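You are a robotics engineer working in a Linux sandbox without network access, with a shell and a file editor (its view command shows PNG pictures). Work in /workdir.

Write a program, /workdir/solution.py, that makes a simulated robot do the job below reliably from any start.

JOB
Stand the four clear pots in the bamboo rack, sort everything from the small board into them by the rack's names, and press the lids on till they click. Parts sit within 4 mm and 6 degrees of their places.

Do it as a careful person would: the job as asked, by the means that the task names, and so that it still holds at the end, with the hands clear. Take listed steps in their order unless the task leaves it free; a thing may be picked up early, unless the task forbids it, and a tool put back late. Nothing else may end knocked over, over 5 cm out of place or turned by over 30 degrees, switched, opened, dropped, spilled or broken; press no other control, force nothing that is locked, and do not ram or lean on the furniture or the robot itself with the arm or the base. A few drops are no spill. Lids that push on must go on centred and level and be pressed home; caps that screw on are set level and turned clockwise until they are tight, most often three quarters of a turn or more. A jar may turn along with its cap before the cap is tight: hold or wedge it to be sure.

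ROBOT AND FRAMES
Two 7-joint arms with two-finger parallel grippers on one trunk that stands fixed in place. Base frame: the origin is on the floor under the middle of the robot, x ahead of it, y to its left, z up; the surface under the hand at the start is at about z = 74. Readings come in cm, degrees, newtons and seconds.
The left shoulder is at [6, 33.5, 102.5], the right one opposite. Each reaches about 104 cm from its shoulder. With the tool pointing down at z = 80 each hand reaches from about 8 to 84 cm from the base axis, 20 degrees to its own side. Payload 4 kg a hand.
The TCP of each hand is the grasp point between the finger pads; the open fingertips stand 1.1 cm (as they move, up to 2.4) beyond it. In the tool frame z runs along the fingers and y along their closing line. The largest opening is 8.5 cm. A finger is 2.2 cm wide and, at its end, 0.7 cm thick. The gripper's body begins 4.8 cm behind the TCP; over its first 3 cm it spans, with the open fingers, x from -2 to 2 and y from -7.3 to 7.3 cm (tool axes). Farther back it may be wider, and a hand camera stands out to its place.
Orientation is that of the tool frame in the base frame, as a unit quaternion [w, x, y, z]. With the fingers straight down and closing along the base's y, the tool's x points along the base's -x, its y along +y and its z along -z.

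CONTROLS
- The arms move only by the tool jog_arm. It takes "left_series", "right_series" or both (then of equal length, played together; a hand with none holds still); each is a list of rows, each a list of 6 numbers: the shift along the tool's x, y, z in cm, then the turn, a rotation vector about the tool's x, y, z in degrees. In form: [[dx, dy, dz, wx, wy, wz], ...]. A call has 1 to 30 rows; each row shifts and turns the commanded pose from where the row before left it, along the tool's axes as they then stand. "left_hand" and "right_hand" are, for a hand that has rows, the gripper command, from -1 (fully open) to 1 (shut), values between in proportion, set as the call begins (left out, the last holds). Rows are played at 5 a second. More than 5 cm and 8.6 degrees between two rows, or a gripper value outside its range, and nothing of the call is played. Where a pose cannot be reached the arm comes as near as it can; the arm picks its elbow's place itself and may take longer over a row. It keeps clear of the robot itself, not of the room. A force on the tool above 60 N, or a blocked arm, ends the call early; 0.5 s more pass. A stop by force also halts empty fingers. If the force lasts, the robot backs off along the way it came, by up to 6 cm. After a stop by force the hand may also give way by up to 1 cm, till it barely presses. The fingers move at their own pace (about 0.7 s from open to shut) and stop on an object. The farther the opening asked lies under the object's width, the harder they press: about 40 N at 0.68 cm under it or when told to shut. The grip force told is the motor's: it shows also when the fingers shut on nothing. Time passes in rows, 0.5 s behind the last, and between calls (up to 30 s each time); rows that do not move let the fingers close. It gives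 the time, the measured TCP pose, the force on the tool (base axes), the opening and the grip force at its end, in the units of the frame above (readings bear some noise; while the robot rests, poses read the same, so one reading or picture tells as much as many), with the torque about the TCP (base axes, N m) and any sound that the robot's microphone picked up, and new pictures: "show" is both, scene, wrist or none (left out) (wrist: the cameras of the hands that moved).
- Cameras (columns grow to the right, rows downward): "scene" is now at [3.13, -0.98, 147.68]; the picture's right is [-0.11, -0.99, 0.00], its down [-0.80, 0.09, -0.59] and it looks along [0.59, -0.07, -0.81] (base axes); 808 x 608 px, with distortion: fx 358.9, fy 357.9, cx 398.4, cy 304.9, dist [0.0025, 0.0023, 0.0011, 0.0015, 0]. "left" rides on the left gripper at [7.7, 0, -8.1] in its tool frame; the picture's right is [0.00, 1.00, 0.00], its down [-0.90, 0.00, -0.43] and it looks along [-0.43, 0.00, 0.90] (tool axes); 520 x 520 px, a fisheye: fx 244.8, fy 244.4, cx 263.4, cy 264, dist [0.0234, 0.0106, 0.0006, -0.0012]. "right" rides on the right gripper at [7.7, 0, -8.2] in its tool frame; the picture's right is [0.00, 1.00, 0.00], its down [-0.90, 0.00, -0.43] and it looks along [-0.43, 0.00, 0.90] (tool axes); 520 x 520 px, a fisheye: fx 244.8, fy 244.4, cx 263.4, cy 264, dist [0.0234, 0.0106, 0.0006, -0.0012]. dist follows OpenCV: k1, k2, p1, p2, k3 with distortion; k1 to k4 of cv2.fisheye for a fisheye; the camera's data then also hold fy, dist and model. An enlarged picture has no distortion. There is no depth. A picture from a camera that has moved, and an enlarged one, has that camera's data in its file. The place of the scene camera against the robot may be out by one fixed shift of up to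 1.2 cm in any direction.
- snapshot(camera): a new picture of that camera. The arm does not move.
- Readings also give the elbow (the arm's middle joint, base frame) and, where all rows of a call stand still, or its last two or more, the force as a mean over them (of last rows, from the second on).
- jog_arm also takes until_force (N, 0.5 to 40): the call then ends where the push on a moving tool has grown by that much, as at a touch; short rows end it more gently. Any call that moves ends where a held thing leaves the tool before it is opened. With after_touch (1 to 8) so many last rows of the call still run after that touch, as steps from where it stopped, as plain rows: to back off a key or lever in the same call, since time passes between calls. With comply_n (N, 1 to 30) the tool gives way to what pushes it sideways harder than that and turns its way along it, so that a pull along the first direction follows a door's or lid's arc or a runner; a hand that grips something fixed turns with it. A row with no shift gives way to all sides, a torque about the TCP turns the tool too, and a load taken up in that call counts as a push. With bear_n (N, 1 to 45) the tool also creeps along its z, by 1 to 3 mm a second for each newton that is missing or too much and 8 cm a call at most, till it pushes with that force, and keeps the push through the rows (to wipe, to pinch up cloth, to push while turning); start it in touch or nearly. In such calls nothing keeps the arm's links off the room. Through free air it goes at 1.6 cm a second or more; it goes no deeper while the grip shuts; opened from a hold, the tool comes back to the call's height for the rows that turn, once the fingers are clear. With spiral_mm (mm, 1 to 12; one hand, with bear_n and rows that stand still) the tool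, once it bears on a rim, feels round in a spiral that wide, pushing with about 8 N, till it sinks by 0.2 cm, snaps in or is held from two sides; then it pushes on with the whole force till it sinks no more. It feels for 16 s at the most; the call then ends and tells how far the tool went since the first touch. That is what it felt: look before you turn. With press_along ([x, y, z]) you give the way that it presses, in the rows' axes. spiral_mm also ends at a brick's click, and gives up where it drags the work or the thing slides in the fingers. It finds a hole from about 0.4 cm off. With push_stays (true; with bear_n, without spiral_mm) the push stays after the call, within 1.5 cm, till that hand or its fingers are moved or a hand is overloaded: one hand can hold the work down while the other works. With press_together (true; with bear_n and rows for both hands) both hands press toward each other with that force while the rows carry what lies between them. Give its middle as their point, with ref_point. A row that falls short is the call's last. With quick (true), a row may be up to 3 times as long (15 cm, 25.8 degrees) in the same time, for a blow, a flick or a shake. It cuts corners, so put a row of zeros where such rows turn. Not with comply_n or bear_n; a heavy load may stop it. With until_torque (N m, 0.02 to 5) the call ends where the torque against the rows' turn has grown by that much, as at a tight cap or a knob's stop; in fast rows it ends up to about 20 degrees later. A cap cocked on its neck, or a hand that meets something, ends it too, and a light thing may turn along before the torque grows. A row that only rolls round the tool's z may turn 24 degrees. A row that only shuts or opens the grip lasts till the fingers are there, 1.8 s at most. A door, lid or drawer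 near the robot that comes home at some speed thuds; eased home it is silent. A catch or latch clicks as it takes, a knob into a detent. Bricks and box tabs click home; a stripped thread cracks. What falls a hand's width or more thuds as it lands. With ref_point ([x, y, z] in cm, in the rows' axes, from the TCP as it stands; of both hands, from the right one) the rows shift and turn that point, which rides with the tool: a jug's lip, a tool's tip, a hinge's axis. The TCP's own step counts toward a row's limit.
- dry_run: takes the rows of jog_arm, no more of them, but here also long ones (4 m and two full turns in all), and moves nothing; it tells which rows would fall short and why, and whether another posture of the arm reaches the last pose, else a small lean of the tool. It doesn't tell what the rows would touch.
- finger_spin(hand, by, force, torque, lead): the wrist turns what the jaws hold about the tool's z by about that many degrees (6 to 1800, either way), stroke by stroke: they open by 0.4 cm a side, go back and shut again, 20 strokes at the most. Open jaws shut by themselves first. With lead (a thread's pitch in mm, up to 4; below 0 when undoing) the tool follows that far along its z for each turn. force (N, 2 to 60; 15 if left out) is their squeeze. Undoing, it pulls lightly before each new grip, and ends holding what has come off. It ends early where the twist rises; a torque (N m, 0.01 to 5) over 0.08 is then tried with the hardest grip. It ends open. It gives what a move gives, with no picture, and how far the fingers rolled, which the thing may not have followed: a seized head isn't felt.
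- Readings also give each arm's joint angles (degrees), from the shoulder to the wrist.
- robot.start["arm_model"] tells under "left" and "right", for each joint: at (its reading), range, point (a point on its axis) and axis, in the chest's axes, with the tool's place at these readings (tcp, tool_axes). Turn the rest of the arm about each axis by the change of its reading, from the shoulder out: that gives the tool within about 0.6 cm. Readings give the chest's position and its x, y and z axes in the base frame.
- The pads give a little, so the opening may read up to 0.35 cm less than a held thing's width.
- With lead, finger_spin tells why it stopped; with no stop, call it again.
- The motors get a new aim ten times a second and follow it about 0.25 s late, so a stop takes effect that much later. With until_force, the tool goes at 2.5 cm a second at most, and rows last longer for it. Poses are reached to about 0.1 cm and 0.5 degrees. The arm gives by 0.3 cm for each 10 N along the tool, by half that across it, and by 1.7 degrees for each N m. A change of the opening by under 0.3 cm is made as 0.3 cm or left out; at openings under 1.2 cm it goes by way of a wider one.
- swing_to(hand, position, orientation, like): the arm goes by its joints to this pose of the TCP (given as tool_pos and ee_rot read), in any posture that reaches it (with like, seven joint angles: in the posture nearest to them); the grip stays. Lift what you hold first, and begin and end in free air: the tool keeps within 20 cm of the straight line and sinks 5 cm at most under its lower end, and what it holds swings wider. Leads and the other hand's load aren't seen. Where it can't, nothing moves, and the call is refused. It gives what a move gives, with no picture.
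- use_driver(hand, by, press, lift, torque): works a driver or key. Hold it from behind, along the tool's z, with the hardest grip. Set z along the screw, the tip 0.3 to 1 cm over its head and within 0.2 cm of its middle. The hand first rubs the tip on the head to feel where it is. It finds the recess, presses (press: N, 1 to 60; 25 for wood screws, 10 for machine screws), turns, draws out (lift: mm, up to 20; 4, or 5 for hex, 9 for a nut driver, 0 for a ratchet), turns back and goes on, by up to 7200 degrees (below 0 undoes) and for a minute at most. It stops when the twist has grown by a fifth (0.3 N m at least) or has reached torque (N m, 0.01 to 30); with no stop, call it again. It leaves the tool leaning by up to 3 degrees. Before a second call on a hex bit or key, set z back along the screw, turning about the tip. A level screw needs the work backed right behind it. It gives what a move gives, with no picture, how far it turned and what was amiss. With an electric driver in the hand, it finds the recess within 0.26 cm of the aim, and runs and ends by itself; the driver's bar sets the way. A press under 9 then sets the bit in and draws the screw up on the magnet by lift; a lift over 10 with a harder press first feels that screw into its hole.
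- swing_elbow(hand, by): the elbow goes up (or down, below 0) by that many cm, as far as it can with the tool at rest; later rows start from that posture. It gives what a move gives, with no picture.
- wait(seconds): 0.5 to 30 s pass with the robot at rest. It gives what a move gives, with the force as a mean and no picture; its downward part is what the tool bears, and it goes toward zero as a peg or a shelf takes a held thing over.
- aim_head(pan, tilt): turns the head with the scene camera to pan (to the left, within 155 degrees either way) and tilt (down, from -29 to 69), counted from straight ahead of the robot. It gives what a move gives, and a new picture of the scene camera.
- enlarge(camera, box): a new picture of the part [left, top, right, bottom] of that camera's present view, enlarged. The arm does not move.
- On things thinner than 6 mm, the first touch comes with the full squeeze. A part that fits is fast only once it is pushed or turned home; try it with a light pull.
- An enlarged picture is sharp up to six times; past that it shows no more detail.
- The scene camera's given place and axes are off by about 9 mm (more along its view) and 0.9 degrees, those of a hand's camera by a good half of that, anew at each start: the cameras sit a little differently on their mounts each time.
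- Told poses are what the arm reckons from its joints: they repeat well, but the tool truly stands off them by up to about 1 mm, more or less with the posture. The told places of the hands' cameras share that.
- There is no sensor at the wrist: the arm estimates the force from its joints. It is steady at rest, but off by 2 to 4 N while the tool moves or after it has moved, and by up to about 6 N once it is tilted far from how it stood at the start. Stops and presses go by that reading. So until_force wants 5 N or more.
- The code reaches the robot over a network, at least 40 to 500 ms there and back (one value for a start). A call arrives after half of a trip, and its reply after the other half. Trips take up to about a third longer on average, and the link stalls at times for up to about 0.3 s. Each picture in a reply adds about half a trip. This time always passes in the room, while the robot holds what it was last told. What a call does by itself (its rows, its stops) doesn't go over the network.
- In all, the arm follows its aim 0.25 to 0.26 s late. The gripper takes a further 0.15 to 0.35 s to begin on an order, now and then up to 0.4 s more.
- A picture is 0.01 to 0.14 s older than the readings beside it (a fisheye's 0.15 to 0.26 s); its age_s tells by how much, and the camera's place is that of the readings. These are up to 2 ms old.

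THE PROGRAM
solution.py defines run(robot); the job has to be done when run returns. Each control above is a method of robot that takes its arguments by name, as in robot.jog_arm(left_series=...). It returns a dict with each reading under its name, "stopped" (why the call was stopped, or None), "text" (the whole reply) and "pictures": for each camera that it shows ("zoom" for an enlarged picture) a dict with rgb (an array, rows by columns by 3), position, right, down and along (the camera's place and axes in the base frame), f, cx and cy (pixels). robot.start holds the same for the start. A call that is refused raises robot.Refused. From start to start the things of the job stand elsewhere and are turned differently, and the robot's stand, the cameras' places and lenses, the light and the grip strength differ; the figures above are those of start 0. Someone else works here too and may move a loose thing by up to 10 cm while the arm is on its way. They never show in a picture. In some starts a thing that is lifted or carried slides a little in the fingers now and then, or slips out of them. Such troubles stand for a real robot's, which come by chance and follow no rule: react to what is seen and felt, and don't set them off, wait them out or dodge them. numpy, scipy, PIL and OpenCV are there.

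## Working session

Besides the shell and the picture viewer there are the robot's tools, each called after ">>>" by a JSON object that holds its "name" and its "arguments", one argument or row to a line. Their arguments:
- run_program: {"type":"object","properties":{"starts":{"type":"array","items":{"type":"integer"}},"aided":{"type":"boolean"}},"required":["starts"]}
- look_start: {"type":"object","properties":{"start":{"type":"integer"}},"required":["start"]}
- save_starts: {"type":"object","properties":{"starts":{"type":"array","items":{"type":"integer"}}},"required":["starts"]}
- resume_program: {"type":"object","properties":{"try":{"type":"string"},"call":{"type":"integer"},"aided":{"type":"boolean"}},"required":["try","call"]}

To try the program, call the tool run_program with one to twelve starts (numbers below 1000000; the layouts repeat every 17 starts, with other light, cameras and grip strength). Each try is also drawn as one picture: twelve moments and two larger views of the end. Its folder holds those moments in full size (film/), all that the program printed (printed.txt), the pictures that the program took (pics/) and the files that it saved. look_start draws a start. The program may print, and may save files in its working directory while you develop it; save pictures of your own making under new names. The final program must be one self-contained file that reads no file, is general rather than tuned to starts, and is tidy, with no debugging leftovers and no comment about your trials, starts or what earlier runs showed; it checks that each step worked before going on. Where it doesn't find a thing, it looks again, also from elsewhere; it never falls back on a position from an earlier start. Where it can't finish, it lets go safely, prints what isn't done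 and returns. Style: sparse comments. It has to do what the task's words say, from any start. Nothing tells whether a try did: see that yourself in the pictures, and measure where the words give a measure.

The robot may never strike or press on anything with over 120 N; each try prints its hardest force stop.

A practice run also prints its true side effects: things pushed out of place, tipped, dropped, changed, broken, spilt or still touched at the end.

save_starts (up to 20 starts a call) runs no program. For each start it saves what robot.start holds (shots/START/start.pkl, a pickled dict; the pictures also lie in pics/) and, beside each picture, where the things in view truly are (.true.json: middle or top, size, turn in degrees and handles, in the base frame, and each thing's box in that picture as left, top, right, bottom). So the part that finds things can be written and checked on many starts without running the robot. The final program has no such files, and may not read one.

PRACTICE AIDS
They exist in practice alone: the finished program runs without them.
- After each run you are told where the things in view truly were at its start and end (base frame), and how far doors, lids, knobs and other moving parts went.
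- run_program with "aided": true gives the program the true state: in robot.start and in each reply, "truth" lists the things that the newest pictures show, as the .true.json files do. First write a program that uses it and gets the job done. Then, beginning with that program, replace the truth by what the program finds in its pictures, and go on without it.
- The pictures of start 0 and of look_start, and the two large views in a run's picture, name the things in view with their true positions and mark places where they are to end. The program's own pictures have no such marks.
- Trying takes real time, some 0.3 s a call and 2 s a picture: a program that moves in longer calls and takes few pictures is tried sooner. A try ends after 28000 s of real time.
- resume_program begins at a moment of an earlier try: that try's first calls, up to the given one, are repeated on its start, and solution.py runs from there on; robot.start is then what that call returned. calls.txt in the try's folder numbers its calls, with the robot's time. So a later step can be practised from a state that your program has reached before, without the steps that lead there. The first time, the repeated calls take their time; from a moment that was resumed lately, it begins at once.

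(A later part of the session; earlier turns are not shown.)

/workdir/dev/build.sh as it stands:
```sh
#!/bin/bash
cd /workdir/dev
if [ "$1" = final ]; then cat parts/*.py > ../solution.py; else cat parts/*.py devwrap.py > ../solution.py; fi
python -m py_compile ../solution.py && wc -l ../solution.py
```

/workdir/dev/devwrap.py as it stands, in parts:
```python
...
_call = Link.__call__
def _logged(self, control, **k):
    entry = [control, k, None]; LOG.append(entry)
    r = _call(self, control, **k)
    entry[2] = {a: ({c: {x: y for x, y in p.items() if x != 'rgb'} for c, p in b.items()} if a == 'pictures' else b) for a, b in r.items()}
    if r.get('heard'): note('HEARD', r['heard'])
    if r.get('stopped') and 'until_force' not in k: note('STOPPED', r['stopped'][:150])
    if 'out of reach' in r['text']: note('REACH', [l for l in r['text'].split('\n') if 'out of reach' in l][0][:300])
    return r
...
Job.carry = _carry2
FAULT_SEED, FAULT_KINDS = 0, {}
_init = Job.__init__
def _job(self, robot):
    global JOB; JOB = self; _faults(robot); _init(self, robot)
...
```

```bash
cd /workdir/dev; cat parts/60_arm.py parts/70_plan.py
```

```text
# ---------------------------------------------------------------- arms

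class Link:
    """Calls the robot and keeps its newest readings."""

    def __init__(self, robot):
        self.robot, self.readings, self.snapped = robot, robot.start, False

    def __call__(self, control, **arguments):
        try:
            reply = getattr(self.robot, control)(**arguments)
        except self.robot.Refused as refusal:
            raise Setback(f"{control} was refused: {refusal}") from refusal
        if "left_tool_pos" in reply:
            self.readings = reply
        self.snapped |= any(word in str(reply.get("heard")) for word in ("snap", "click"))
        return reply


class Chain:
    """An arm's joints, to foresee where it goes on a path."""

    def __init__(self, model, chest):
        self.zero, self.limits = np.array(model["at"], float), np.array(model["range"], float)
        self.points, self.axes = chest @ model["point"], unit(np.array(model["axis"], float)) @ chest.R.T
        self.tool = chest @ Pose(np.array(model["tcp"], float), np.array(model["tool_axes"], float).T)

    def forward(self, angles):
        motion, points, axes = Pose(np.zeros(3)), [], []
        for point, axis, angle in zip(self.points, self.axes, angles - self.zero):
            points.append(motion @ point)
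            axes.append(motion.R @ axis)
            R = turn(axis * angle)
            motion = motion @ Pose(point - R @ point, R)
        return motion @ self.tool, np.array(points), np.array(axes)

    def follow(self, angles, poses):
        """The joint angles at the end and spheres for the links all along, or None near a limit."""
        allowed = np.minimum(JOINT_MARGIN, self.room(angles) - 2)
        links = []
        for pose in poses:
            for _ in range(2):
                tool, points, axes = self.forward(angles)
                slopes = np.vstack([np.cross(axes, tool.p - points).T / 30, axes.T])
                miss = np.r_[np.degrees(pose.p - tool.p) / 30, turn_vector(pose.R @ tool.R.T)]
                angles = angles + slopes.T @ np.linalg.solve(slopes @ slopes.T + 1e-4 * np.eye(6), miss)
            if norm(miss) > 2 or (self.room(angles) < allowed).any():
                return None
            shoulder, elbow, wrist = points[1::2]
            links.append(np.vstack([np.linspace(shoulder, elbow, 6)[2:], np.linspace(elbow, wrist, 6)[1:]]))
        return angles, np.dstack([links, np.full((len(links), 9), LINK_RADIUS)])

    def room(self, angles):
        return np.minimum(angles - self.limits[:, 0], self.limits[:, 1] - angles)


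def finger_spheres(opening, closed):
    """Rows of x, y, z, radius in the tool frame, for fingers on their way between two openings."""
    inner, tip = opening / 2, fingertip(closed)
    finger = [(x, inner + 0.35, tip - 0.35, 0.35) for x in (-0.8, 0, 0.8)]
    finger += [(x, inner + 0.65, tip - z, 0.65) for x in (-0.5, 0.5) for z in (1.3, 2.1, 2.9, 3.6)]
    return np.vstack([finger, np.multiply(finger, (1, -1, 1, 1))])


def hand_spheres(opening, closed, load=None):
    inner, tip = opening / 2, fingertip(closed)
    knuckle = [(x, inner + y, tip - z, r) for x in (-0.5, 0.5) for y, z, r in ((0.9, 4.8, 0.9), (2.1, 5.2, 1.15))]
    knuckle += [(0, inner / 2 + 3.7, -5.3, 1.9), (0, 5.2, -7.6, 2.1)]
    body = [(0, 0, -8.2, 4.0), (0, 0, -11.5, 4.3), (8.5, 0, -10, 3), (-4.5, 0, -11, 2.7),
            (5, 2.5, -15, 3), (5, -2.5, -15, 3), (0, 0, -16, 4.5), (0, 0, -21, 4.5), (0, 0, -26, 5.5)]
    hand = [finger_spheres(opening, closed), knuckle, np.multiply(knuckle, (1, -1, 1, 1)), body]
    return np.vstack(hand + ([load.spheres] if load else []))


def carried(poses, spheres):
    points = spheres[..., :3] @ np.array([pose.R.T for pose in poses]) + np.array([pose.p for pose in poses])[:, None]
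    return np.dstack([points, np.broadcast_to(spheres[..., 3], points.shape[:2])])


@dataclass
class Load:
    thing: Thing
    grip: Pose
    width: float

    @staticmethod
    def of(thing, grasp):
        grip = grasp.pose.inverse() @ thing.pose
        return Load(thing, Pose(grip.p * (1, thing.kind == "pot", 1), grip.R), grasp.width)

    @property
    def release(self):
        return min(self.width + (0.8 if self.thing.kind in WANTED else 1.6), FULL_OPENING)

    @property
    def spheres(self):
        spheres = spheres_of(self.thing.kind)
        return np.c_[self.grip @ spheres[:, :3], spheres[:, 3]]


class Arm:
    def __init__(self, link, hand):
        start = link.readings
        self.link, self.hand, self.side = link, hand, SIDE[hand]
        chest = Pose(np.array(start["chest position"]), np.array(start["chest axes"]).T)
        self.chain = Chain(start["arm_model"][hand], chest)
        self.shoulder = self.chain.points[1]
        self.home = Pose(np.array(HOME[hand][0], float), hand_turn(HOME[hand][1]))
        _, links = self.chain.follow(np.array(HOME[hand][2], float), [self.home])
        self.parked = np.vstack([carried([self.home], hand_spheres(FULL_OPENING, FULL_OPENING))[0], links[0]])
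        self.load, self.asked = None, FULL_OPENING

    def reading(self, name):
        return np.array(self.link.readings[f"{self.hand}_{name}"], float)

    @property
    def pose(self):
        return Pose(self.reading("tool_pos"), from_quaternion(self.reading("ee_rot")))

    @property
    def state(self):
        return self.pose, self.reading("joint angles")

    @property
    def width(self):
        return float(np.clip(self.reading("width"), 0, FULL_OPENING))

    def twist(self, pose):
        """The wrist's roll, counted from the one direction that it cannot pass."""
        return self.side * (yaw_and_lean(pose.R)[0] - bearing(pose.p - WRIST * pose.axis - self.shoulder)) % 360

    def effort(self, pose):
        stretch = max(norm(pose.p + rise * UP - WRIST * pose.axis - self.shoulder) for rise in (0, 5))
        twist = self.twist(pose)
        if stretch > 71.5 or not 20 < twist < 340:
            return np.inf
        return (max(stretch - 63, 0) / 6) ** 2 + (max(45 - twist, 0) / 25) ** 2 + ((twist - 110) / 200) ** 2

    def between(self, start, stops, step=3.0, spin=6.0):
        """Poses along straight legs; the hand turns about the vertical the way that its wrist allows."""
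        poses = []
        for a, b in zip([start, *stops], stops):
            (yaw, lean), (last_yaw, last_lean) = yaw_and_lean(a.R), yaw_and_lean(b.R)
            roll = self.side * (self.twist(b) - self.twist(a))
            swing = roll + wrap(last_yaw - yaw - roll)
            count = int(np.ceil(max(norm(b.p - a.p) / step, (abs(swing) + norm(last_lean - lean)) / spin)))
            poses += [Pose(a.p + t * (b.p - a.p), hand_turn(yaw + t * swing, *(lean + t * (last_lean - lean))))
                      for t in [*np.linspace(0, 1, count + 1)[1:], 1]]
        return poses

    def jog(self, rows, opening=None, **options):
        if opening is not None:
            self.asked = opening
            options[f"{self.hand}_hand"] = float(np.clip(1 - 2 * opening / FULL_OPENING, -1, 1))
        reply = self.link("jog_arm", **{f"{self.hand}_series": rows}, **options)
        if self.load and not self.holds():
            load, self.load = self.load, None
            self.jog([STILL] * 5, self.asked)
            if self.holds() and abs(self.width - load.width) < 0.4:
                self.load = load
                raise Setback(f"the {load.thing.kind} slid in the fingers")
            self.let_go(load.release)
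            raise Setback(f"the {load.thing.kind} slipped out of the fingers")
        return reply

    def holds(self):
        return self.width > max(self.asked + 0.04, 0.2) and self.reading("gripper_force") > 2

    def play(self, poses, opening=None, **options):
        """Run through the poses; tells why it stopped, if it did."""
        steps = [a.inverse() @ b for a, b in zip([self.pose, *poses], poses)]
        rows = [step.p.tolist() + turn_vector(step.R).tolist() for step in steps]
        for first in range(0, len(rows), 30):
            reply = self.jog(rows[first:first + 30], opening, **options)
            if reply["stopped"] or "out of reach" in reply["text"]:
                return reply["stopped"] or "out of reach"
            opening = None
        return None

    def go(self, stops, opening=None):
        pace = (3.0, 6.0) if self.load else (4.5, 8.0)
        trouble = self.play(self.between(self.pose, stops, *pace), opening)
        if not trouble and self.miss(stops[-1]) > 0.3:
            trouble = self.play(self.between(self.pose, stops[-1:]))
        if trouble or self.miss(stops[-1]) > 0.8:
            raise Setback(f"the {self.hand} hand did not arrive ({trouble})")

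    def miss(self, goal):
        return norm(self.pose.p - goal.p) + 0.1 * norm(turn_vector(goal.R @ self.pose.R.T))

    def feel(self, goal, force=6.0):
        """Go slowly till the goal or a touch; tells how far short of the goal it ended."""
        start = self.pose
        self.play(self.between(start, [goal], 0.5, 2.0), until_force=force)
        return float((goal.p - self.pose.p) @ unit(goal.p - start.p))

    def squeeze(self, width):
        """Grip gently. An opening only just under the width would be forced, so ask for clearly less."""
        for opening in width - GENTLE_GRIP - 0.4 * np.arange(2):
            self.jog([STILL] * 4, opening)
            if self.width > opening + 0.15 and self.reading("gripper_force") > 5:
                break

    def let_go(self, opening):
        self.load = None
        self.jog([STILL] * 4, opening)

    def swing(self, pose):
        self.link("swing_to", hand=self.hand, position=pose.p.tolist(), orientation=to_quaternion(pose.R),
                  like=HOME[self.hand][2])


# ---------------------------------------------------------------- planning

@dataclass
class Option:
    """A pose of the tool to take or leave a thing. Grasps of one style allow the same placings."""
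    cost: float
    pose: Pose
    opening: float
    width: float
    style: tuple = ()

    @property
    def hover(self):
        return self.pose.shifted(-HOVER * self.pose.axis)


def grips_on_pot(pot):
    for yaw, side, pitch in product(range(0, 360, 15), (1, -1), (0, 12, -12, 24, -24)):
        pose = pot.pose @ Pose(side * (RIM_RADIUS - 0.07) * heading(yaw + 90) - 0.3 * UP, hand_turn(yaw, 0, pitch))
        yield Option((pitch / 15) ** 2, pose, 2.3, 0.5, (side, pitch)), np.zeros((1, 4))


def grips_on_lid(lid):
    for yaw, pitch in product(np.arange(0, 360, 7.5), (0, 10, -10, *range(18, 37, 6), *range(-36, -17, 6))):
        c, s, _ = heading(abs(pitch))
        pad = lid.pose @ Pose((LID_THICKNESS + 0.2 + c + 1.1 * s) * UP, hand_turn(yaw, 0, pitch))
        pose = pad.shifted((1 - fingertip(2 * KNOB_RADIUS)) * pad.axis)
        yield Option((pitch / 20) ** 2, pose, 4.5, 2 * KNOB_RADIUS, (pitch,)), np.zeros((1, 4))


def closing_lines(kind):
    """Rows of yaw against the piece's length, cost, width, best place along the fingers' edge, and leeway there."""
    length, breadth, _ = HALF_SIZE[kind]
    if kind == "onion":
        # Held off centre, an onion can be set against the pot's wall, which leaves room for the others.
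        return [(yaw, 0, 2 * breadth, place, 0.3) for yaw in range(0, 360, 15) for place in (0.55, -0.55)]
    across = [(yaw + skew, (skew / 12) ** 2, 2 * breadth, 0, 0.7) for yaw in (0, 180) for skew in (0, 12, -12, 24, -24)]
    along = [(yaw + skew, 5 + (skew / 10) ** 2, 2 * length, 0, 0.25) for yaw in (90, 270) for skew in (0, 10, -10)]
    return across + along


def grips_on_piece(piece):
    leans = (0, 0), (0, 15), (0, -15), (0, 30), (0, -30), (15, 0), (-15, 0), (30, 0), (-30, 0)
    lines = closing_lines(piece.kind)
    for (yaw, cost, width, place, leeway), (roll, pitch), spare in product(lines, leans, (1.1, 1.9)):
        R = hand_turn(bearing(piece.pose.R[:, 0]) + yaw, roll, pitch)
        slides = place * np.array([1, 0.5, 0]) if place else (0, 0.3, -0.3, 0.6, -0.6, 1.2, -1.2, 1.8, -1.8)
        x, y, depth = np.array(list(product(slides, (0, 0.3, -0.3), (0.85, 0.7, 0.5, 0.3)))).T
        costs = ((x - place) / leeway) ** 2 + (y / 0.6) ** 2 + ((0.85 - depth) / 0.3) ** 2
        cost += (pitch / 22) ** 2 + (roll / 18) ** 2
        pose = Pose(piece.p - fingertip(width) * R[:, 2], R)
        option = Option(cost, pose, min(width + spare, FULL_OPENING), width, (width, place))
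        yield option, np.c_[np.c_[x, y, depth] @ R.T, costs]


def lowest(pose, spheres):
    return (carried([pose], spheres)[0] @ (0, 0, 1, -1)).min()


def clearance(load):
    """Room to leave under the hand; a pot or lid may slide a long way down in the fingers."""
    return {"pot": 2.7, "lid": 2.4}.get(load and load.thing.kind, 1.6)


class Planner:
    def __init__(self, world, arms):
        self.world, self.arms, self.tried = world, arms, []

    def times_tried(self, pose):
        return sum(norm(other.p - pose.p) < 2.5 and norm(turn_vector(other.R @ pose.R.T)) < 20 for other in self.tried)

    def ranked(self, arm, trials, without, load=None, closing_on=None):
        """Options that are within reach and clear, best first. Each trial comes with rows of shift and cost."""
        options = []
        for option, shifts in trials:
            effort = arm.effort(option.pose.shifted(shifts[0, :3]))
            if effort < np.inf:
                effort += 3 * self.times_tried(option.pose)
                stages = [(hand_spheres(option.opening, option.width, load), without)]
                stages += [(finger_spheres(option.width, option.width), [closing_on])] if closing_on else []
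                offsets = shifts[:, None] * (1, 1, 1, 0)
                crowding = [self.world.crowding(carried([option.pose], spheres) + offsets, ignored)
                            for spheres, ignored in stages]
                costs = option.cost + effort + shifts[:, 3] + np.max(crowding, axis=0)
                options.append(replace(option, cost=costs.min(), pose=option.pose.shifted(shifts[costs.argmin(), :3])))
        return sorted((option for option in options if option.cost < np.inf), key=lambda option: option.cost)

    def grasps(self, arm, thing):
        if thing.kind in WANTED:
            return self.ranked(arm, grips_on_piece(thing), (), closing_on=thing)
        return self.ranked(arm, (grips_on_pot if thing.kind == "pot" else grips_on_lid)(thing), [thing])

    def placings(self, arm, load, spots):
        """Ways to leave a load at one of the spots, which are rows of position and cost."""
        kind, trials, without = load.thing.kind, [], [load.thing]
        if kind in WANTED:
            turns = [(hand_turn(yaw, roll, pitch), (roll / 20) ** 2 + (pitch / 20) ** 2) for yaw in range(0, 360, 15)
                     for roll, pitch in ((0, 0), (0, 15), (0, -15), (15, 0), (-15, 0))]
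        else:
            turns = [(about_z(yaw) @ load.grip.R.T, 0) for yaw in range(0, 360, 10)]
            well = self.world.well_at(spots[0], 1)
            without += [] if well is None else [self.world.rack, *self.world.at(well, "pot", *WANTED)]
        for R, cost in turns:
            slope = 0 if kind == "onion" else (R @ load.grip.R)[2, 0]
            trials.append((Option(cost + 8 * slope ** 2, Pose(-R @ load.grip.p, R), load.release, load.width), spots))
        return self.ranked(arm, trials, without, load)

    def above(self, load, pose):
        """The pose before a placing: just over the rack for a pot, else over the rims."""
        height = {"pot": RACK_HEIGHT + clearance(load), "lid": RIMS + 3.2}.get(load.thing.kind, RIMS + clearance(load))
        return pose.shifted(max(self.world.table + height - lowest(pose, load.spheres), 1.5) * UP)

    def route(self, arm, state, goal, opening, load=None, then=()):
        """Stops on a clear, low way to the goal that lets the arm go on to the poses `then`, and its state there."""
        (start, angles), world = state, self.world
        spheres = hand_spheres(opening, opening, load)
        hang = max(pose.p[2] - lowest(pose, spheres) for pose in (start, goal))
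        *front, middle = [world.rack.pose @ [(world.rack.pose.inverse() @ p)[0], -RACK_HALF[1] - 3, 0]
                          for p in (start.p, goal.p, world.rack.p)]
        corners = [[], [(goal.p[0], start.p[1])], [(start.p[0], goal.p[1])], front[1:], front, [middle]]
        others = [world.seat(well) for well in WELLS
                  if min(flat_distance(world.seat(well), pose.p) for pose in (start, goal)) > 2 * RIM_RADIUS - 2]
        heights, ways = [RACK_HEIGHT] * bool(load) + [RIMS, RIMS + KNOB_TOP, 13, 20], []
        piece = bool(load) and load.thing.kind in WANTED
        for height, corner, R in product(heights, corners, (goal.R, start.R)):
            level = world.table + height + clearance(load) + hang
            first, last = start.raised_to(level), goal.raised_to(level)
            stops = [first, *(Pose(at_height(p, min(first.p[2], last.p[2])), R) for p in corner), last]
            length = norm(np.diff([stop.p for stop in stops], axis=0), axis=1).sum()
            if corner or R is goal.R:
                ways.append((0.02 * length + 0.3 * len(corner) + (0.6 if piece else 0.3) * height, stops))
        best = np.inf, None, None
        for cost, stops in sorted(ways, key=lambda way: way[0]):
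            if cost >= best[0]:
                break
            poses = arm.between(stops[0], stops[1:], 1.5)
            hand = carried(poses, spheres)
            gap = world.gaps(hand, [load.thing] if load else []).min()
            cost += 3 * max(2 - gap, 0) ** 2
            if piece:
                cost += 0.3 * sum(flat_distance(pose.p, seat) < RIM_RADIUS + 1.5 for pose in poses for seat in others)
            if gap > 0.5 and cost < best[0]:
                poses = arm.between(start, [*stops, goal, *then], 5, 12)
                end = arm.chain.follow(angles, poses)
                if end and self.clear_of_robot(arm, np.hstack([carried(poses, spheres), end[1]])):
                    best = cost, [*stops, goal], (poses[-1], end[0])
        return best[1:]

    def clear_of_robot(self, arm, spheres):
        other = next(other for other in self.arms if other is not arm).parked
        gaps = norm(spheres[..., None, :3] - other[:, :3], axis=-1) - spheres[..., None, 3] - other[:, 3]
        links = spheres[:, -9:]
        return gaps.min() > 1.5 and self.world.gaps(links).min() > 0

    def choose(self, thing, spots, arms=None):
        """The arm and grasp that best take a thing to one of the spots."""
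        plans = []
        for arm in arms or self.arms:
            styles = {}
            for grasp in self.grasps(arm, thing):
                if grasp.style not in styles:
                    styles[grasp.style] = self.placings(arm, Load.of(thing, grasp), spots)[:1]
                travel = 0.004 * norm(turn_vector(grasp.pose.R @ arm.pose.R.T)) + 0.6 * (arm.miss(grasp.hover) > 3.5)
                plans += [(grasp.cost + placing.cost + travel, arm, grasp) for placing in styles[grasp.style]]
        for _, arm, grasp in sorted(plans, key=lambda plan: plan[0])[:20]:
            _, state = self.route(arm, arm.state, grasp.hover, grasp.opening, then=[grasp.pose])
            if state and self.delivery(arm, state, Load.of(thing, grasp), spots):
                return arm, grasp
        return None

    def delivery(self, arm, state, load, spots):
        for placing in self.placings(arm, load, spots)[:6]:
            stops, _ = self.route(arm, state, self.above(load, placing.pose), load.width, load, [placing.pose])
            if stops:
                return placing, stops
        return None

    def lookout(self, spot):
        """An arm, and a pose that it can get to, from which its camera looks down on a spot."""
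        poses = [Pose(at_height(spot, self.world.table + 16) + 4 * heading(yaw), hand_turn(yaw, 0, pitch))
                 for yaw in range(0, 360, 30) for pitch in (0, 25)]
        options = [(arm.effort(pose) + 0.03 * arm.miss(pose) + (180 - pose.tilt) / 20, arm, pose)
                   for arm, pose in product(self.arms, poses)]
        for cost, arm, pose in sorted(options, key=lambda option: option[0])[:8]:
            if cost < np.inf and self.route(arm, arm.state, pose, arm.width)[0]:
                return arm, pose
        raise Setback("there is no way to look there")

    def spots_in(self, well, kind):
        seat = self.world.seat(well, kind)
        if kind not in WANTED:
            return np.r_[seat, 0][None]
        floor = at_height(seat, self.world.levels()[0] + height_of(kind))
        inside = self.world.at(well, *WANTED)
        more = len(inside) + 1 < WANTED[kind]
        radii, spots = (0.8, 1.4, 1.7, 2.0, 2.2) if kind == "onion" else (0.3, 0.8, 1.3), []
        for radius, way, drop in product(radii, ring(16), (0.15, 0.7, 1.3, 2, 2.8)):
            p = floor + radius * way
            apart = np.array([flat_distance(p, other.p) - 2 * HALF_SIZE[kind][1] for other in inside])
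            packing = 4 * (radii[-1] - radius) + np.maximum(apart, 0).sum() if more else 0.3 * radius
            spots.append([*(p + drop * UP), packing + 6 * np.maximum(-apart, 0).sum() + 1.5 * drop])
        return np.array(spots)

    def resting_spots(self, thing):
        """Roomy places that both arms reach, on the board if it can be."""
        world, spots = self.world, []
        (near, _), _ = world.area
        reach = max(spheres_of(thing.kind) @ (1, 0, 0, 1)) + 0.8
        for p in Chart(((near + reach + 3, 64), (-22, 24)), 0, 2.0).points.reshape(-1, 3):
            grounds = {world.ground(p + reach * way) for way in ring(8)}
            ground = grounds.pop()
            if grounds or ground not in world.levels()[2:]:
                continue
            p = at_height(p, ground + height_of(thing.kind) + 0.15)
            room = world.gaps(np.r_[at_height(p, ground + 1), reach][None], [thing, world.board]).min()
            stretch = max(flat_distance(p, arm.shoulder) for arm in self.arms)
            cost = max(4 - room, 0) ** 2 / 3 + (max(stretch - 60, 0) / 5) ** 2 + (ground == world.table)
            spots.append([*p, cost + 0.02 * flat_distance(p, thing.p)])
        return np.array(sorted(spots, key=lambda spot: spot[3])[:12]).reshape(-1, 4)
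```

```bash
cd /workdir/dev; python - <<'EOF'
s=open('devwrap.py').read()
s=s.replace("    r = _call(self, control, **k)\n","""    r = _call(self, control, **k)
    for c, p in r.get('pictures', {}).items():
        f = EXPOSE.get(k.get('camera', c))
        if f: p['rgb'] = np.clip(np.asarray(p['rgb'], np.float32) * f, 0, 255).astype(np.uint8)
""")
s=s.replace("FAULT_SEED, FAULT_KINDS = 0, {}\n","FAULT_SEED, FAULT_KINDS = 0, {}\nEXPOSE = {}\n")
open('devwrap.py','w').write(s)
EOF
./build.sh; sed -i 's/^EXPOSE = {}/EXPOSE = {"left": 2.3}/' ../solution.py; grep -n "^EXPOSE" ../solution.py
```

```text
1873 ../solution.py
1858:EXPOSE = {"left": 2.3}
```

>>> {"name": "run_program", "arguments": {
  "starts": [200,201,202],
  "aided": true
}}

```text
start 200: the program ran to its end; ended at 723 s after 272 calls; force stops 0; side effects: none; picture: runs/043_start200/film.png
truly, at the start (base frame, cm): bamboo prep rack middle [57.5, -10.1, 75.0], turned -91.0 degrees; prep pot middle [44.4, 5.2, 76.7], turned -91.0 degrees; prep pot middle [44.0, -6.9, 76.7], turned -82.0 degrees; prep pot middle [44.3, -19.4, 76.7], turned -90.0 degrees; prep pot middle [43.5, -30.2, 76.7], turned -90.0 degrees; small peeled onion middle [68.3, 9.6, 75.6], turned 166.0 degrees; small peeled onion middle [63.8, 24.0, 75.6], turned 26.0 degrees; small peeled onion middle [57.9, 36.9, 75.6], turned -14.0 degrees; small jalapeno middle [58.1, 15.5, 76.4], turned -14.0 degrees; small jalapeno middle [50.9, 15.1, 76.4], turned 7.0 degrees; thyme bunch middle [37.8, 22.5, 74.9], turned -153.0 degrees; scallion bunch middle [40.8, 36.2, 75.0], turned -4.0 degrees; prep pot lid middle [41.0, -44.2, 75.6], turned -159.0 degrees; prep pot lid middle [57.7, -38.7, 75.6], turned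 -10.0 degrees; prep pot lid middle [75.7, -41.0, 75.6], turned 106.0 degrees; prep pot lid middle [81.0, 19.6, 75.6], turned 2.0 degrees
truly, at the end (base frame, cm): bamboo prep rack middle [57.5, -9.9, 75.0], turned -90.0 degrees; prep pot middle [58.8, 5.5, 77.3], turned -123.0 degrees; prep pot middle [58.7, -4.7, 77.3], turned -81.0 degrees; prep pot middle [58.7, -15.0, 77.3], turned -100.0 degrees; prep pot middle [58.6, -25.2, 77.3], turned -99.0 degrees; small peeled onion middle [56.8, 6.4, 76.6], turned 43.0 degrees; small peeled onion middle [59.5, 3.7, 76.6], turned -34.0 degrees; small jalapeno middle [59.7, -4.2, 76.0], turned 83.0 degrees; small jalapeno middle [56.7, -5.3, 75.8], turned 140.0 degrees; thyme bunch middle [58.8, -14.5, 75.9], turned 44.0 degrees; scallion bunch middle [58.7, -24.9, 76.0], turned 14.0 degrees; prep pot lid middle [58.6, -25.2, 81.1], turned -159.0 degrees; prep pot lid middle [58.7, -4.7, 81.1], turned -40.0 degrees; prep pot lid middle [58.7, -15.0, 81.1], turned 176.0 degrees; prep pot lid middle [58.8, 5.5, 81.1], turned -68.0 degrees; white pizza box lid flap middle [54.8, 42.4, 74.1], turned to 0.0 degrees (shut 90.0, open 0.0)
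truly, parts that move: white pizza box lid flap turns from 90 (shut) to 0 (open) degrees: 0 at the start, 0 to 0 on the way, 0 at the end; white pizza box lid turns from 90 (shut) to 0 (open) degrees: 0 at the start, 0 to 0 on the way, 0 at the end
The pots stand in the rack, filled and closed.
calls 272 t=721.6 real 904s cpu 254s

start 201: the program ran to its end; ended at 850 s after 395 calls; force stops 0; side effects: none; picture: runs/043_start201/film.png
truly, at the start (base frame, cm): bamboo prep rack middle [62.1, -11.3, 75.0], turned -88.0 degrees; prep pot middle [48.5, 6.0, 76.7], turned -90.0 degrees; prep pot middle [47.3, -6.2, 76.7], turned -82.0 degrees; prep pot middle [48.5, -18.2, 76.7], turned -90.0 degrees; prep pot middle [47.6, -32.7, 76.7], turned -85.0 degrees; small peeled onion middle [73.8, 4.4, 75.6], turned -141.0 degrees; small peeled onion middle [49.2, 37.2, 75.6], turned -9.0 degrees; small peeled onion middle [75.2, 12.1, 75.6], turned 19.0 degrees; small jalapeno middle [63.8, 26.0, 76.4], turned 80.0 degrees; small jalapeno middle [62.8, 17.5, 76.4], turned 42.0 degrees; thyme bunch middle [62.9, 37.3, 74.9], turned 23.0 degrees; scallion bunch middle [47.0, 15.9, 76.4], turned -159.0 degrees; prep pot lid middle [52.7, -47.3, 75.6], turned -174.0 degrees; prep pot lid middle [67.2, -44.9, 75.6], turned 66.0 degrees; prep pot lid middle [86.8, -38.3, 75.6], turned 116.0 degrees; prep pot lid middle [82.0, 24.7, 75.6], turned -141.0 degrees
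truly, at the end (base frame, cm): bamboo prep rack middle [62.2, -11.3, 75.0], turned -88.0 degrees; prep pot middle [45.5, 6.5, 76.7], turned -89.0 degrees; prep pot middle [46.5, -4.8, 76.7], turned -89.0 degrees; prep pot middle [63.6, -16.3, 77.3], turned -94.0 degrees; prep pot middle [63.2, -6.1, 77.3], turned -106.0 degrees; small peeled onion middle [73.8, 4.4, 75.6], turned -141.0 degrees; small peeled onion middle [49.2, 37.2, 75.6], turned -9.0 degrees; small peeled onion middle [75.2, 12.1, 75.6], turned 19.0 degrees; small jalapeno middle [64.4, -5.9, 76.0], turned 72.0 degrees; thyme bunch middle [64.0, -16.5, 75.9], turned 88.0 degrees; scallion bunch middle [47.0, 15.9, 76.4], turned -159.0 degrees; prep pot lid middle [52.7, -47.3, 75.6], turned -174.0 degrees; prep pot lid middle [63.6, -16.3, 81.1], turned 76.0 degrees; prep pot lid middle [63.2, -6.1, 81.1], turned -176.0 degrees; prep pot lid middle [82.0, 24.7, 75.6], turned -141.0 degrees; white pizza box right lid wing middle [49.2, 53.2, 74.1], turned to 0.0 degrees (shut 90.0, open 0.0)
truly, parts that move: white pizza box right lid wing turns from 90 (shut) to 0 (open) degrees: 0 at the start, 0 to 0 on the way, 0 at the end
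Setback: the pot is not where it was seen.
Setback: the pot is not where it was seen.
Setback: the pot is not where it was seen.
Setback: the pot is not where it was seen.
Setback: the pot is not where it was seen.
Setback: the pot is not where it was seen.
Setback: no further pot is in sight.
Setback: no further pot is in sight.
Setback: no further pot is in sight.
Setback: no further pot is in sight.
Setback: no further pot is in sight.
Setback: no further pot is in sight.
Setback: no further pot is in sight.
Not done: the pot for onion, the pot for scallion, sorting the onion, sorting the scallion, the lid for onion, the lid for scallion.
calls 395 t=848.4 real 870s cpu 177s

start 202: the program ran to its end; ended at 689 s after 274 calls; force stops 0; side effects: none; picture: runs/043_start202/film.png
truly, at the start (base frame, cm): bamboo prep rack middle [57.5, -10.9, 75.0], turned -91.0 degrees; prep pot middle [39.0, 7.0, 76.7], turned 7.0 degrees; prep pot middle [42.6, -5.4, 76.7], turned -101.0 degrees; prep pot middle [40.9, -17.9, 76.7], turned 177.0 degrees; prep pot middle [42.0, -29.5, 76.7], turned -83.0 degrees; small peeled onion middle [42.0, 36.0, 75.6], turned 32.0 degrees; small peeled onion middle [70.7, -5.8, 75.6], turned -172.0 degrees; small peeled onion middle [66.2, 29.0, 75.6], turned -48.0 degrees; small jalapeno middle [60.5, 15.1, 76.4], turned -140.0 degrees; small jalapeno middle [69.9, 8.3, 75.0], turned 95.0 degrees; thyme bunch middle [40.1, 28.7, 76.3], turned 165.0 degrees; scallion bunch middle [56.3, 37.7, 75.2], turned -117.0 degrees; prep pot lid middle [39.7, -43.0, 75.6], turned -61.0 degrees; prep pot lid middle [53.6, -45.5, 75.6], turned -92.0 degrees; prep pot lid middle [66.6, -42.3, 75.6], turned -73.0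 degrees; prep pot lid middle [83.5, 19.1, 75.6], turned 44.0 degrees
truly, at the end (base frame, cm): bamboo prep rack middle [57.6, -10.9, 75.0], turned -91.0 degrees; prep pot middle [59.0, 4.4, 77.3], turned -27.0 degrees; prep pot middle [58.9, -5.7, 77.3], turned -113.0 degrees; prep pot middle [58.5, -16.0, 77.3], turned 178.0 degrees; prep pot middle [58.5, -26.1, 77.3], turned -94.0 degrees; small peeled onion middle [58.0, 2.5, 76.6], turned -53.0 degrees; small jalapeno middle [57.4, -6.1, 76.1], turned -97.0 degrees; small jalapeno middle [60.0, -5.0, 76.0], turned 87.0 degrees; thyme bunch middle [58.7, -16.5, 75.9], turned -104.0 degrees; scallion bunch middle [58.4, -25.6, 76.0], turned -150.0 degrees; prep pot lid middle [58.5, -16.0, 81.1], turned -71.0 degrees; prep pot lid middle [58.5, -26.1, 81.1], turned -82.0 degrees; prep pot lid middle [58.9, -5.7, 81.1], turned -102.0 degrees; prep pot lid middle [59.0, 4.4, 81.1], turned -26.0 degrees; white pizza box lid flap middle [54.8, 42.4, 74.2], turned to -0.0 degrees (shut 90.0, open 0.0); white pizza box lid middle [54.8, 53.5, 74.2], turned to 0.0 degrees (shut 90.0, open 0.0)
truly, parts that move: white pizza box lid flap turns from 90 (shut) to 0 (open) degrees: -0 at the start, -0 to -0 on the way, -0 at the end; white pizza box lid turns from 90 (shut) to 0 (open) degrees: 0 at the start, 0 to 0 on the way, 0 at the end
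The pots stand in the rack, filled and closed.
calls 274 t=688.2 real 854s cpu 235s
```

```bash
cd /workdir/dev; grep -v "^\[[0-9]*\] survey" ../runs/043_start201/notes.txt | cut -c1-210 | head -60; grep "survey" ../runs/043_start201/notes.txt | cut -c1-420 | head -9; ./build.sh; sed -i 's/^EXPOSE = {}/EXPOSE = {"scene": 2.3}/' ../solution.py
```

```text
[27] learn_cameras () ->  {'scene': array([-0.04,  1.13, -0.41,  0.64,  0.01,  0.13]), 'left': array([ 0.12,  0.26, -0.48,  0.14,  0.1 , -0.47]), 'right': array([ 0.03, -0.08, -0.22, -0.54, -0.17, -0.15])}
[31] choose (pot@[48.48  6.   79.26]tilt0, [[62.68  4.03 79.86  0.  ]]) -> (left, <c0.0 [44.76  8.15 78.96]y60 o2.3>) 
[33] locate (pot@[48.48  6.   79.26]tilt0) SETBACK the pot is not where it was seen
[33] do (pot, 0) SETBACK the pot is not where it was seen
[40] choose (pot@[45.47  6.56 79.26]tilt0, [[62.68  4.03 79.86  0.  ]]) -> (left, <c0.0 [41.75  8.71 78.96]y60 o2.3>) 
[42] locate (pot@[45.47  6.56 79.26]tilt0) SETBACK the pot is not where it was seen
[42] do (pot, 0) SETBACK the pot is not where it was seen
[50] choose (pot@[47.26 -6.21 79.26]tilt0, [[62.68  4.03 79.86  0.  ]]) -> (left, <c0.0 [44.22 -3.17 78.96]y45 o2.3>) 
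[53] locate (pot@[47.26 -6.21 79.26]tilt0) SETBACK the pot is not where it was seen
[53] do (pot, 0) SETBACK the pot is not where it was seen
[60] choose (pot@[47.26 -6.21 79.26]tilt0, [[62.68  4.02 79.86  0.  ]]) -> (left, <c0.0 [43.11 -5.1  78.96]y75 o2.3>) 
[62] locate (pot@[47.26 -6.21 79.26]tilt0) SETBACK the pot is not where it was seen
[62] do (pot, 0) SETBACK the pot is not where it was seen
[69] choose (pot@[ 48.48 -18.22  79.26]tilt0, [[62.68  4.02 79.86  0.  ]]) -> (left, <c0.0 [ 45.44 -15.18  78.96]y45 o2.3>) 
[71] locate (pot@[ 48.48 -18.22  79.26]tilt0) SETBACK the pot is not where it was seen
[71] do (pot, 0) SETBACK the pot is not where it was seen
[78] choose (pot@[ 48.48 -18.22  79.26]tilt0, [[62.68  4.03 79.86  0.  ]]) -> (left, <c0.1 [ 44.33 -17.11  78.96]y75 o2.3>) 
[81] locate (pot@[ 48.48 -18.22  79.26]tilt0) SETBACK the pot is not where it was seen
[81] do (pot, 0) SETBACK the pot is not where it was seen
[88] choose (pot@[ 47.55 -32.75  79.26]tilt0, [[63.03 -6.17 79.86  0.  ]]) -> (right, <c0.1 [ 43.83 -34.9   78.96]y-60 o2.3>) 
[90] locate (pot@[ 47.55 -32.75  79.26]tilt0) ->  pot@[ 47.59 -32.76  79.26]tilt0 err[-0.01 -0.06] z76.7 t0
[90] choose (pot@[ 47.59 -32.76  79.26]tilt0, [[63.03 -6.17 79.86  0.  ]], (right)) -> (right, <c0.1 [ 43.87 -34.91  78.96]y-60 o2.3>) 
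[92] feel ([ 43.87 -34.91  78.96]y-60) -> -0.12 at [ 43.83 -34.93  78.84]y-60 w2.28 gf0 F[ 0.6 -0.5 -0.4] 
[96] carry (right, [[63.03 -6.17 79.86  0.  ]]) -> [58.87 -6.92 79.7 ]y-80r1p0 at [58.78 -6.86 83.84]y-80r1p0 w0.51 gf39 F[ 0.3  0.7 -1.5]  j[ 41.  50.  29.  73. -25.  62.  91.]
[97] check_grip (load(pot [ 0.02  4.23 -0.08])) ->  pot@[62.88 -6.   84.12]tilt2 err[ 0.08 -0.  ] z81.5 t3
[97] find_seat (1, load(pot [ 0.14  4.19 -0.2 ])) -> [63.04 -6.23 79.86] rack err[ 0.02 -0.06] z75.0 t0 pot err[ 0.24 -0.23] z81.5 t3
[99] check_grip (load(pot [ 0.14  4.19 -0.2 ])) ->  pot@[63.25 -6.1  84.08]tilt2 err[ 0.05 -0.  ] z81.5 t3
[99] find_seat (1, load(pot [ 0.13  4.21 -0.19])) -> [63.04 -6.24 79.86] rack err[ 0.02 -0.07] z75.0 t0 pot err[-0.16 -0.14] z81.5 t3
[101] feel ([59.09 -6.94 79.19]y-80r1p0) -> 0.48 at [59.12 -6.87 79.67]y-80r2p1 w0.51 gf39 F[-0.5  1.4  0.3] stop
[104] locate (pot@[63.2  -6.05 80.  ]tilt2) ->  pot@[63.19 -6.1  79.86]tilt0 err[-0.01 -0.1 ] z77.3 t0
[104] stand_pot (right, 1) ->  
[104] do (pot, 1) ->  
[124] search (pot) SETBACK no further pot is in sight
[124] do (pot, 2) SETBACK no further pot is in sight
[131] choose (pot@[ 48.4  -13.53  79.26]tilt0, [[ 63.38 -16.38  79.86   0.  ]]) -> (right, <c0.0 [ 45.36 -16.57  78.96]y-45 o2.3>) 
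[133] locate (pot@[ 48.4  -13.53  79.26]tilt0) ->  pot@[ 48.43 -13.54  79.26]tilt0 err[ 0.03 -0.04] z76.7 t0
[133] choose (pot@[ 48.43 -13.54  79.26]tilt0, [[ 63.38 -16.38  79.86   0.  ]], (right)) -> (right, <c0.0 [ 45.39 -16.58  78.96]y-45 o2.3>) 
[135] feel ([ 45.39 -16.58  78.96]y-45) -> 0.03 at [ 45.42 -16.63  78.99]y-45 w2.39 gf0 F[ 1.7 -0.3 -0.7] 
[139] carry (right, [[ 63.38 -16.38  79.86   0.  ]]) -> [ 59.22 -16.09  79.81]y-95r1p0 at [ 59.21 -16.16  83.88]y-95r1p0 w0.51 gf39 F[ 0.9 -0.1 -0.2]  j[ 34.  46.  30.  82. -25.  58.  86.]
[140] check_grip (load(pot [0.07 4.17 0.04])) ->  pot@[ 63.44 -16.52  83.98]tilt2 err[ 0.14 -0.02] z81.3 t2
[140] find_seat (2, load(pot [0.   4.24 0.01])) -> [ 63.38 -16.45  79.86] rack err[ 0.01 -0.09] z75.0 t0 pot err[0.08 0.05] z81.3 t2
[142] feel ([ 59.32 -16.    79.36]y-95r1p0) -> 0.49 at [ 59.43 -16.01  79.85]y-95r2p0 w0.51 gf40 F[ 1.1 -1.7 -0.6] stop
[145] locate (pot@[ 63.63 -16.39  80.  ]tilt2) ->  pot@[ 63.56 -16.37  79.86]tilt0 err[-0.04 -0.07] z77.3 t0
[145] stand_pot (right, 2) ->  
[145] do (pot, 2) ->  
[166] search (pot) SETBACK no further pot is in sight
[166] do (pot, 3) SETBACK no further pot is in sight
[193] search (pot) SETBACK no further pot is in sight
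[193] do (pot, 3) SETBACK no further pot is in sight
[220] search (pot) SETBACK no further pot is in sight
[220] do (pot, 3) SETBACK no further pot is in sight
[246] search (pot) SETBACK no further pot is in sight
[246] do (pot, 3) SETBACK no further pot is in sight
[274] search (pot) SETBACK no further pot is in sight
[274] do (pot, 3) SETBACK no further pot is in sight
[300] search (pot) SETBACK no further pot is in sight
[300] do (pot, 3) SETBACK no further pot is in sight
[312] choose (jalapeno@[62.93 17.62 76.36]yaw-95, ..) -> (left, <c0.9 [62.93 17.62 78.08]y85 o4.0>) 
[314] locate (jalapeno@[62.93 17.62 76.36]yaw-95) ->  jalapeno@[63.03 17.69 76.36]yaw90 err[0.23 0.19] z76.4 t0
[314] choose (jalapeno@[63.03 17.69 76.36]yaw90, .., (left)) -> (left, <c0.9 [63.03 17.69 78.08]y90 o4.0>) 
[8] survey () -> view table 74.00 rack@[ 62.24 -11.28  76.  ]yaw-88 err[0.14 0.02] z75.0 t0; pot@[ 48.79 -18.23  79.3 ]tilt0 err[ 0.29 -0.03] z76.7 t0; pot@[47.55 -6.25 79.3 ]tilt0 err[ 0.25 -0.05] z76.7 t0; pot@[ 47.91 -32.75  79.3 ]tilt0 err[ 0.31 -0.05] z76.7 t0; pot@[48.73  5.95 79.3 ]tilt0 err[ 0.23 -0.05] z76.7 t0; lid@[ 53.02 -47.27  74.6 ]tilt0 err[0.32 0.03] z75.6 t0; lid@[81.65 24.51 74.6 ]tilt0 err[-0.35 -
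[31] survey () -> view table 73.96 rack@[ 62.11 -11.3   75.96]yaw-88 err[ 0.01 -0.  ] z75.0 t0; pot@[ 48.48 -18.22  79.26]tilt0 err[-0.02 -0.02] z76.7 t0; pot@[47.26 -6.21 79.26]tilt0 err[-0.04 -0.01] z76.7 t0; pot@[ 47.56 -32.75  79.26]tilt0 err[-0.04 -0.05] z76.7 t0; pot@[48.48  6.   79.26]tilt0 err[-0.02 -0.  ] z76.7 t0; lid@[ 52.72 -47.32  74.56]tilt0 err[ 0.02 -0.02] z75.6 t0; lid@[ 67.16 -44.94  74.56]tilt0 err
[40] survey () -> view table 73.96 rack@[ 62.11 -11.3   75.96]yaw-88 err[ 0.01 -0.  ] z75.0 t0; pot@[ 48.48 -18.22  79.26]tilt0 err[-0.02 -0.02] z76.7 t0; pot@[47.26 -6.21 79.26]tilt0 err[-0.04 -0.01] z76.7 t0; pot@[ 47.56 -32.75  79.26]tilt0 err[-0.04 -0.05] z76.7 t0; lid@[ 52.72 -47.32  74.56]tilt0 err[ 0.02 -0.02] z75.6 t0; lid@[ 67.16 -44.94  74.56]tilt0 err[-0.04 -0.04] z75.6 t0; lid@[81.97 24.67 74.56]tilt0 err
[50] survey () -> view table 73.96 rack@[ 62.11 -11.3   75.96]yaw-88 err[ 0.01 -0.  ] z75.0 t0; pot@[ 48.48 -18.22  79.26]tilt0 err[-0.02 -0.02] z76.7 t0; pot@[47.26 -6.21 79.26]tilt0 err[-0.04 -0.01] z76.7 t0; pot@[ 47.56 -32.75  79.26]tilt0 err[-0.04 -0.05] z76.7 t0; lid@[ 52.71 -47.32  74.56]tilt0 err[ 0.01 -0.02] z75.6 t0; lid@[ 67.16 -44.94  74.56]tilt0 err[-0.04 -0.04] z75.6 t0; lid@[81.97 24.67 74.56]tilt0 err
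[60] survey () -> view table 73.96 rack@[ 62.11 -11.3   75.96]yaw-88 err[ 0.01 -0.  ] z75.0 t0; pot@[ 48.48 -18.22  79.26]tilt0 err[-0.02 -0.02] z76.7 t0; pot@[ 47.56 -32.75  79.26]tilt0 err[-0.04 -0.05] z76.7 t0; lid@[ 52.72 -47.32  74.56]tilt0 err[ 0.02 -0.02] z75.6 t0; lid@[ 67.16 -44.93  74.56]tilt0 err[-0.04 -0.03] z75.6 t0; lid@[81.97 24.68 74.56]tilt0 err[-0.03 -0.02] z75.6 t0; lid@[ 86.81 -38.36  74.56]tilt0 
[69] survey () -> view table 73.96 rack@[ 62.11 -11.3   75.96]yaw-88 err[ 0.01 -0.  ] z75.0 t0; pot@[ 48.48 -18.22  79.26]tilt0 err[-0.02 -0.02] z76.7 t0; pot@[ 47.56 -32.75  79.26]tilt0 err[-0.04 -0.05] z76.7 t0; lid@[ 52.71 -47.32  74.56]tilt0 err[ 0.01 -0.02] z75.6 t0; lid@[81.98 24.68 74.56]tilt0 err[-0.02 -0.02] z75.6 t0; lid@[ 67.16 -44.94  74.56]tilt0 err[-0.04 -0.04] z75.6 t0; lid@[ 86.81 -38.37  74.56]tilt0 
[78] survey () -> view table 73.96 rack@[ 62.11 -11.3   75.96]yaw-88 err[ 0.01 -0.  ] z75.0 t0; pot@[ 47.56 -32.75  79.26]tilt0 err[-0.04 -0.05] z76.7 t0; lid@[ 52.72 -47.32  74.56]tilt0 err[ 0.02 -0.02] z75.6 t0; lid@[81.97 24.67 74.56]tilt0 err[-0.03 -0.03] z75.6 t0; lid@[ 67.16 -44.94  74.56]tilt0 err[-0.04 -0.04] z75.6 t0; lid@[ 86.82 -38.36  74.56]tilt0 err[ 0.02 -0.06] z75.6 t0; scallion@[46.95 15.84 76.41]yaw-
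[88] survey () -> view table 73.96 rack@[ 62.1  -11.3   75.96]yaw-88 err[ 0. -0.] z75.0 t0; pot@[ 47.55 -32.75  79.26]tilt0 err[-0.05 -0.05] z76.7 t0; lid@[ 52.71 -47.32  74.56]tilt0 err[ 0.01 -0.02] z75.6 t0; lid@[ 67.16 -44.94  74.56]tilt0 err[-0.04 -0.04] z75.6 t0; lid@[81.98 24.68 74.56]tilt0 err[-0.02 -0.02] z75.6 t0; lid@[ 86.81 -38.36  74.56]tilt0 err[ 0.01 -0.06] z75.6 t0; scallion@[46.95 15.84 76.41]yaw-115 
[131] survey () -> view table 73.96 rack@[ 62.1  -11.32  75.96]yaw-88 err[ 0.   -0.02] z75.0 t0; pot@[63.22 -6.01 79.86]tilt0 err[ 0.02 -0.01] z77.3 t0; pot@[ 48.4  -13.53  79.26]tilt0 err[-0.   -0.03] z76.7 t0; lid@[ 52.71 -47.32  74.56]tilt0 err[ 0.01 -0.02] z75.6 t0; lid@[ 67.16 -44.94  74.56]tilt0 err[-0.04 -0.04] z75.6 t0; lid@[81.98 24.67 74.56]tilt0 err[-0.02 -0.03] z75.6 t0; lid@[ 86.81 -38.37  74.56]tilt0 er
1873 ../solution.py
```

>>> {"name": "run_program", "arguments": {
  "starts": [203,204],
  "aided": true
}}

```text
start 203: the program ran to its end; ended at 119 s after 96 calls; force stops 0; side effects: none; picture: runs/044_start203/film.png
truly, at the start (base frame, cm): bamboo prep rack middle [63.0, -17.0, 75.0], turned -90.0 degrees; prep pot middle [46.6, -0.1, 76.7], turned -88.0 degrees; prep pot middle [48.2, -12.0, 76.7], turned -96.0 degrees; prep pot middle [48.4, -23.8, 76.7], turned -83.0 degrees; prep pot middle [49.9, -36.4, 76.7], turned 178.0 degrees; small peeled onion middle [46.3, 31.6, 75.6], turned -18.0 degrees; small peeled onion middle [68.9, 28.5, 75.6], turned -68.0 degrees; small peeled onion middle [75.9, 25.7, 75.6], turned 145.0 degrees; small jalapeno middle [41.1, 21.7, 75.0], turned 153.0 degrees; small jalapeno middle [62.2, 32.9, 75.0], turned 137.0 degrees; thyme bunch middle [74.5, 2.2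, 74.9], turned 102.0 degrees; scallion bunch middle [42.9, 14.4, 75.9], turned -42.0 degrees; prep pot lid middle [47.6, -49.1, 75.6], turned 1.0 degrees; prep pot lid middle [59.3, -51.5, 75.6], turned -96.0 degrees; prep pot lid middle [75.4, -49.8, 75.6], turned -15.0 degrees; prep pot lid middle [74.2, 14.0, 75.6], turned 74.0 degrees
truly, at the end (base frame, cm): bamboo prep rack middle [63.0, -17.0, 75.0], turned -90.0 degrees; prep pot middle [46.6, -0.1, 76.7], turned -88.0 degrees; prep pot middle [48.2, -12.0, 76.7], turned -96.0 degrees; prep pot middle [48.4, -23.8, 76.7], turned -83.0 degrees; prep pot middle [49.9, -36.4, 76.7], turned 178.0 degrees; small peeled onion middle [46.3, 31.6, 75.6], turned -18.0 degrees; small peeled onion middle [68.9, 28.5, 75.6], turned -68.0 degrees; small peeled onion middle [75.9, 25.7, 75.6], turned 145.0 degrees; small jalapeno middle [41.1, 21.7, 75.0], turned 153.0 degrees; small jalapeno middle [62.2, 32.9, 75.0], turned 137.0 degrees; thyme bunch middle [74.5, 2.2, 74.9], turned 102.0 degrees; scallion bunch middle [42.9, 14.4, 75.9], turned -42.0 degrees; prep pot lid middle [47.6, -49.1, 75.6], turned 1.0 degrees; prep pot lid middle [59.3, -51.5, 75.6], turned -96.0 degrees; prep pot lid middle [75.4, -49.8, 75.6], turned -15.0 degrees; prep pot lid middle [74.2, 14.0, 75.6], turned 74.0 degrees
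Setback: the rack is not in sight.
Setback: the rack is not in sight.
Setback: the rack is not in sight.
Setback: the rack is not in sight.
Setback: the rack is not in sight.
Setback: the rack is not in sight.
Not done: everything.
calls 96 t=116.8 real 141s cpu 27s

start 204: the program ran to its end; ended at 116 s after 96 calls; force stops 0; side effects: none; picture: runs/044_start204/film.png
truly, at the start (base frame, cm): bamboo prep rack middle [60.9, -12.9, 75.0], turned -80.0 degrees; prep pot middle [42.0, 6.4, 76.7], turned -80.0 degrees; prep pot middle [44.5, -7.8, 76.7], turned -178.0 degrees; prep pot middle [43.0, -19.6, 76.7], turned 93.0 degrees; prep pot middle [40.0, -31.6, 76.7], turned 3.0 degrees; small peeled onion middle [64.5, 30.3, 75.6], turned 104.0 degrees; small peeled onion middle [43.8, 37.2, 75.6], turned 28.0 degrees; small peeled onion middle [60.0, 9.9, 75.5], turned 70.0 degrees; small jalapeno middle [57.0, 35.8, 75.1], turned -157.0 degrees; small jalapeno middle [54.0, 22.7, 76.4], turned 123.0 degrees; thyme bunch middle [38.4, 29.8, 74.9], turned -142.0 degrees; scallion bunch middle [39.8, 19.2, 76.4], turned -26.0 degrees; prep pot lid middle [45.3, -45.3, 75.6], turned -107.0 degrees; prep pot lid middle [61.9, -44.3, 75.6], turned 74.0 degrees; prep pot lid middle [76.1, -45.3, 75.6], turned 167.0 degrees; prep pot lid middle [85.2, 21.9, 75.6], turned -103.0 degrees
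truly, at the end (base frame, cm): bamboo prep rack middle [60.9, -12.9, 75.0], turned -80.0 degrees; prep pot middle [42.0, 6.4, 76.7], turned -80.0 degrees; prep pot middle [44.5, -7.8, 76.7], turned -178.0 degrees; prep pot middle [43.0, -19.6, 76.7], turned 93.0 degrees; prep pot middle [40.0, -31.6, 76.7], turned 3.0 degrees; small peeled onion middle [64.5, 30.3, 75.6], turned 104.0 degrees; small peeled onion middle [43.8, 37.2, 75.6], turned 28.0 degrees; small peeled onion middle [60.0, 9.9, 75.5], turned 70.0 degrees; small jalapeno middle [57.0, 35.8, 75.1], turned -157.0 degrees; small jalapeno middle [54.0, 22.7, 76.4], turned 123.0 degrees; thyme bunch middle [38.4, 29.8, 74.9], turned -142.0 degrees; scallion bunch middle [39.8, 19.2, 76.4], turned -26.0 degrees; prep pot lid middle [45.3, -45.3, 75.6], turned -107.0 degrees; prep pot lid middle [61.9, -44.3, 75.6], turned 74.0 degrees; prep pot lid middle [76.1, -45.3, 75.6], turned 167.0 degrees; prep pot lid middle [85.2, 21.9, 75.6], turned -103.0 degrees
Setback: the rack is not in sight.
Setback: the rack is not in sight.
Setback: the rack is not in sight.
Setback: the rack is not in sight.
Setback: the rack is not in sight.
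Setback: the rack is not in sight.
Not done: everything.
calls 96 t=114.5 real 140s cpu 29s
```

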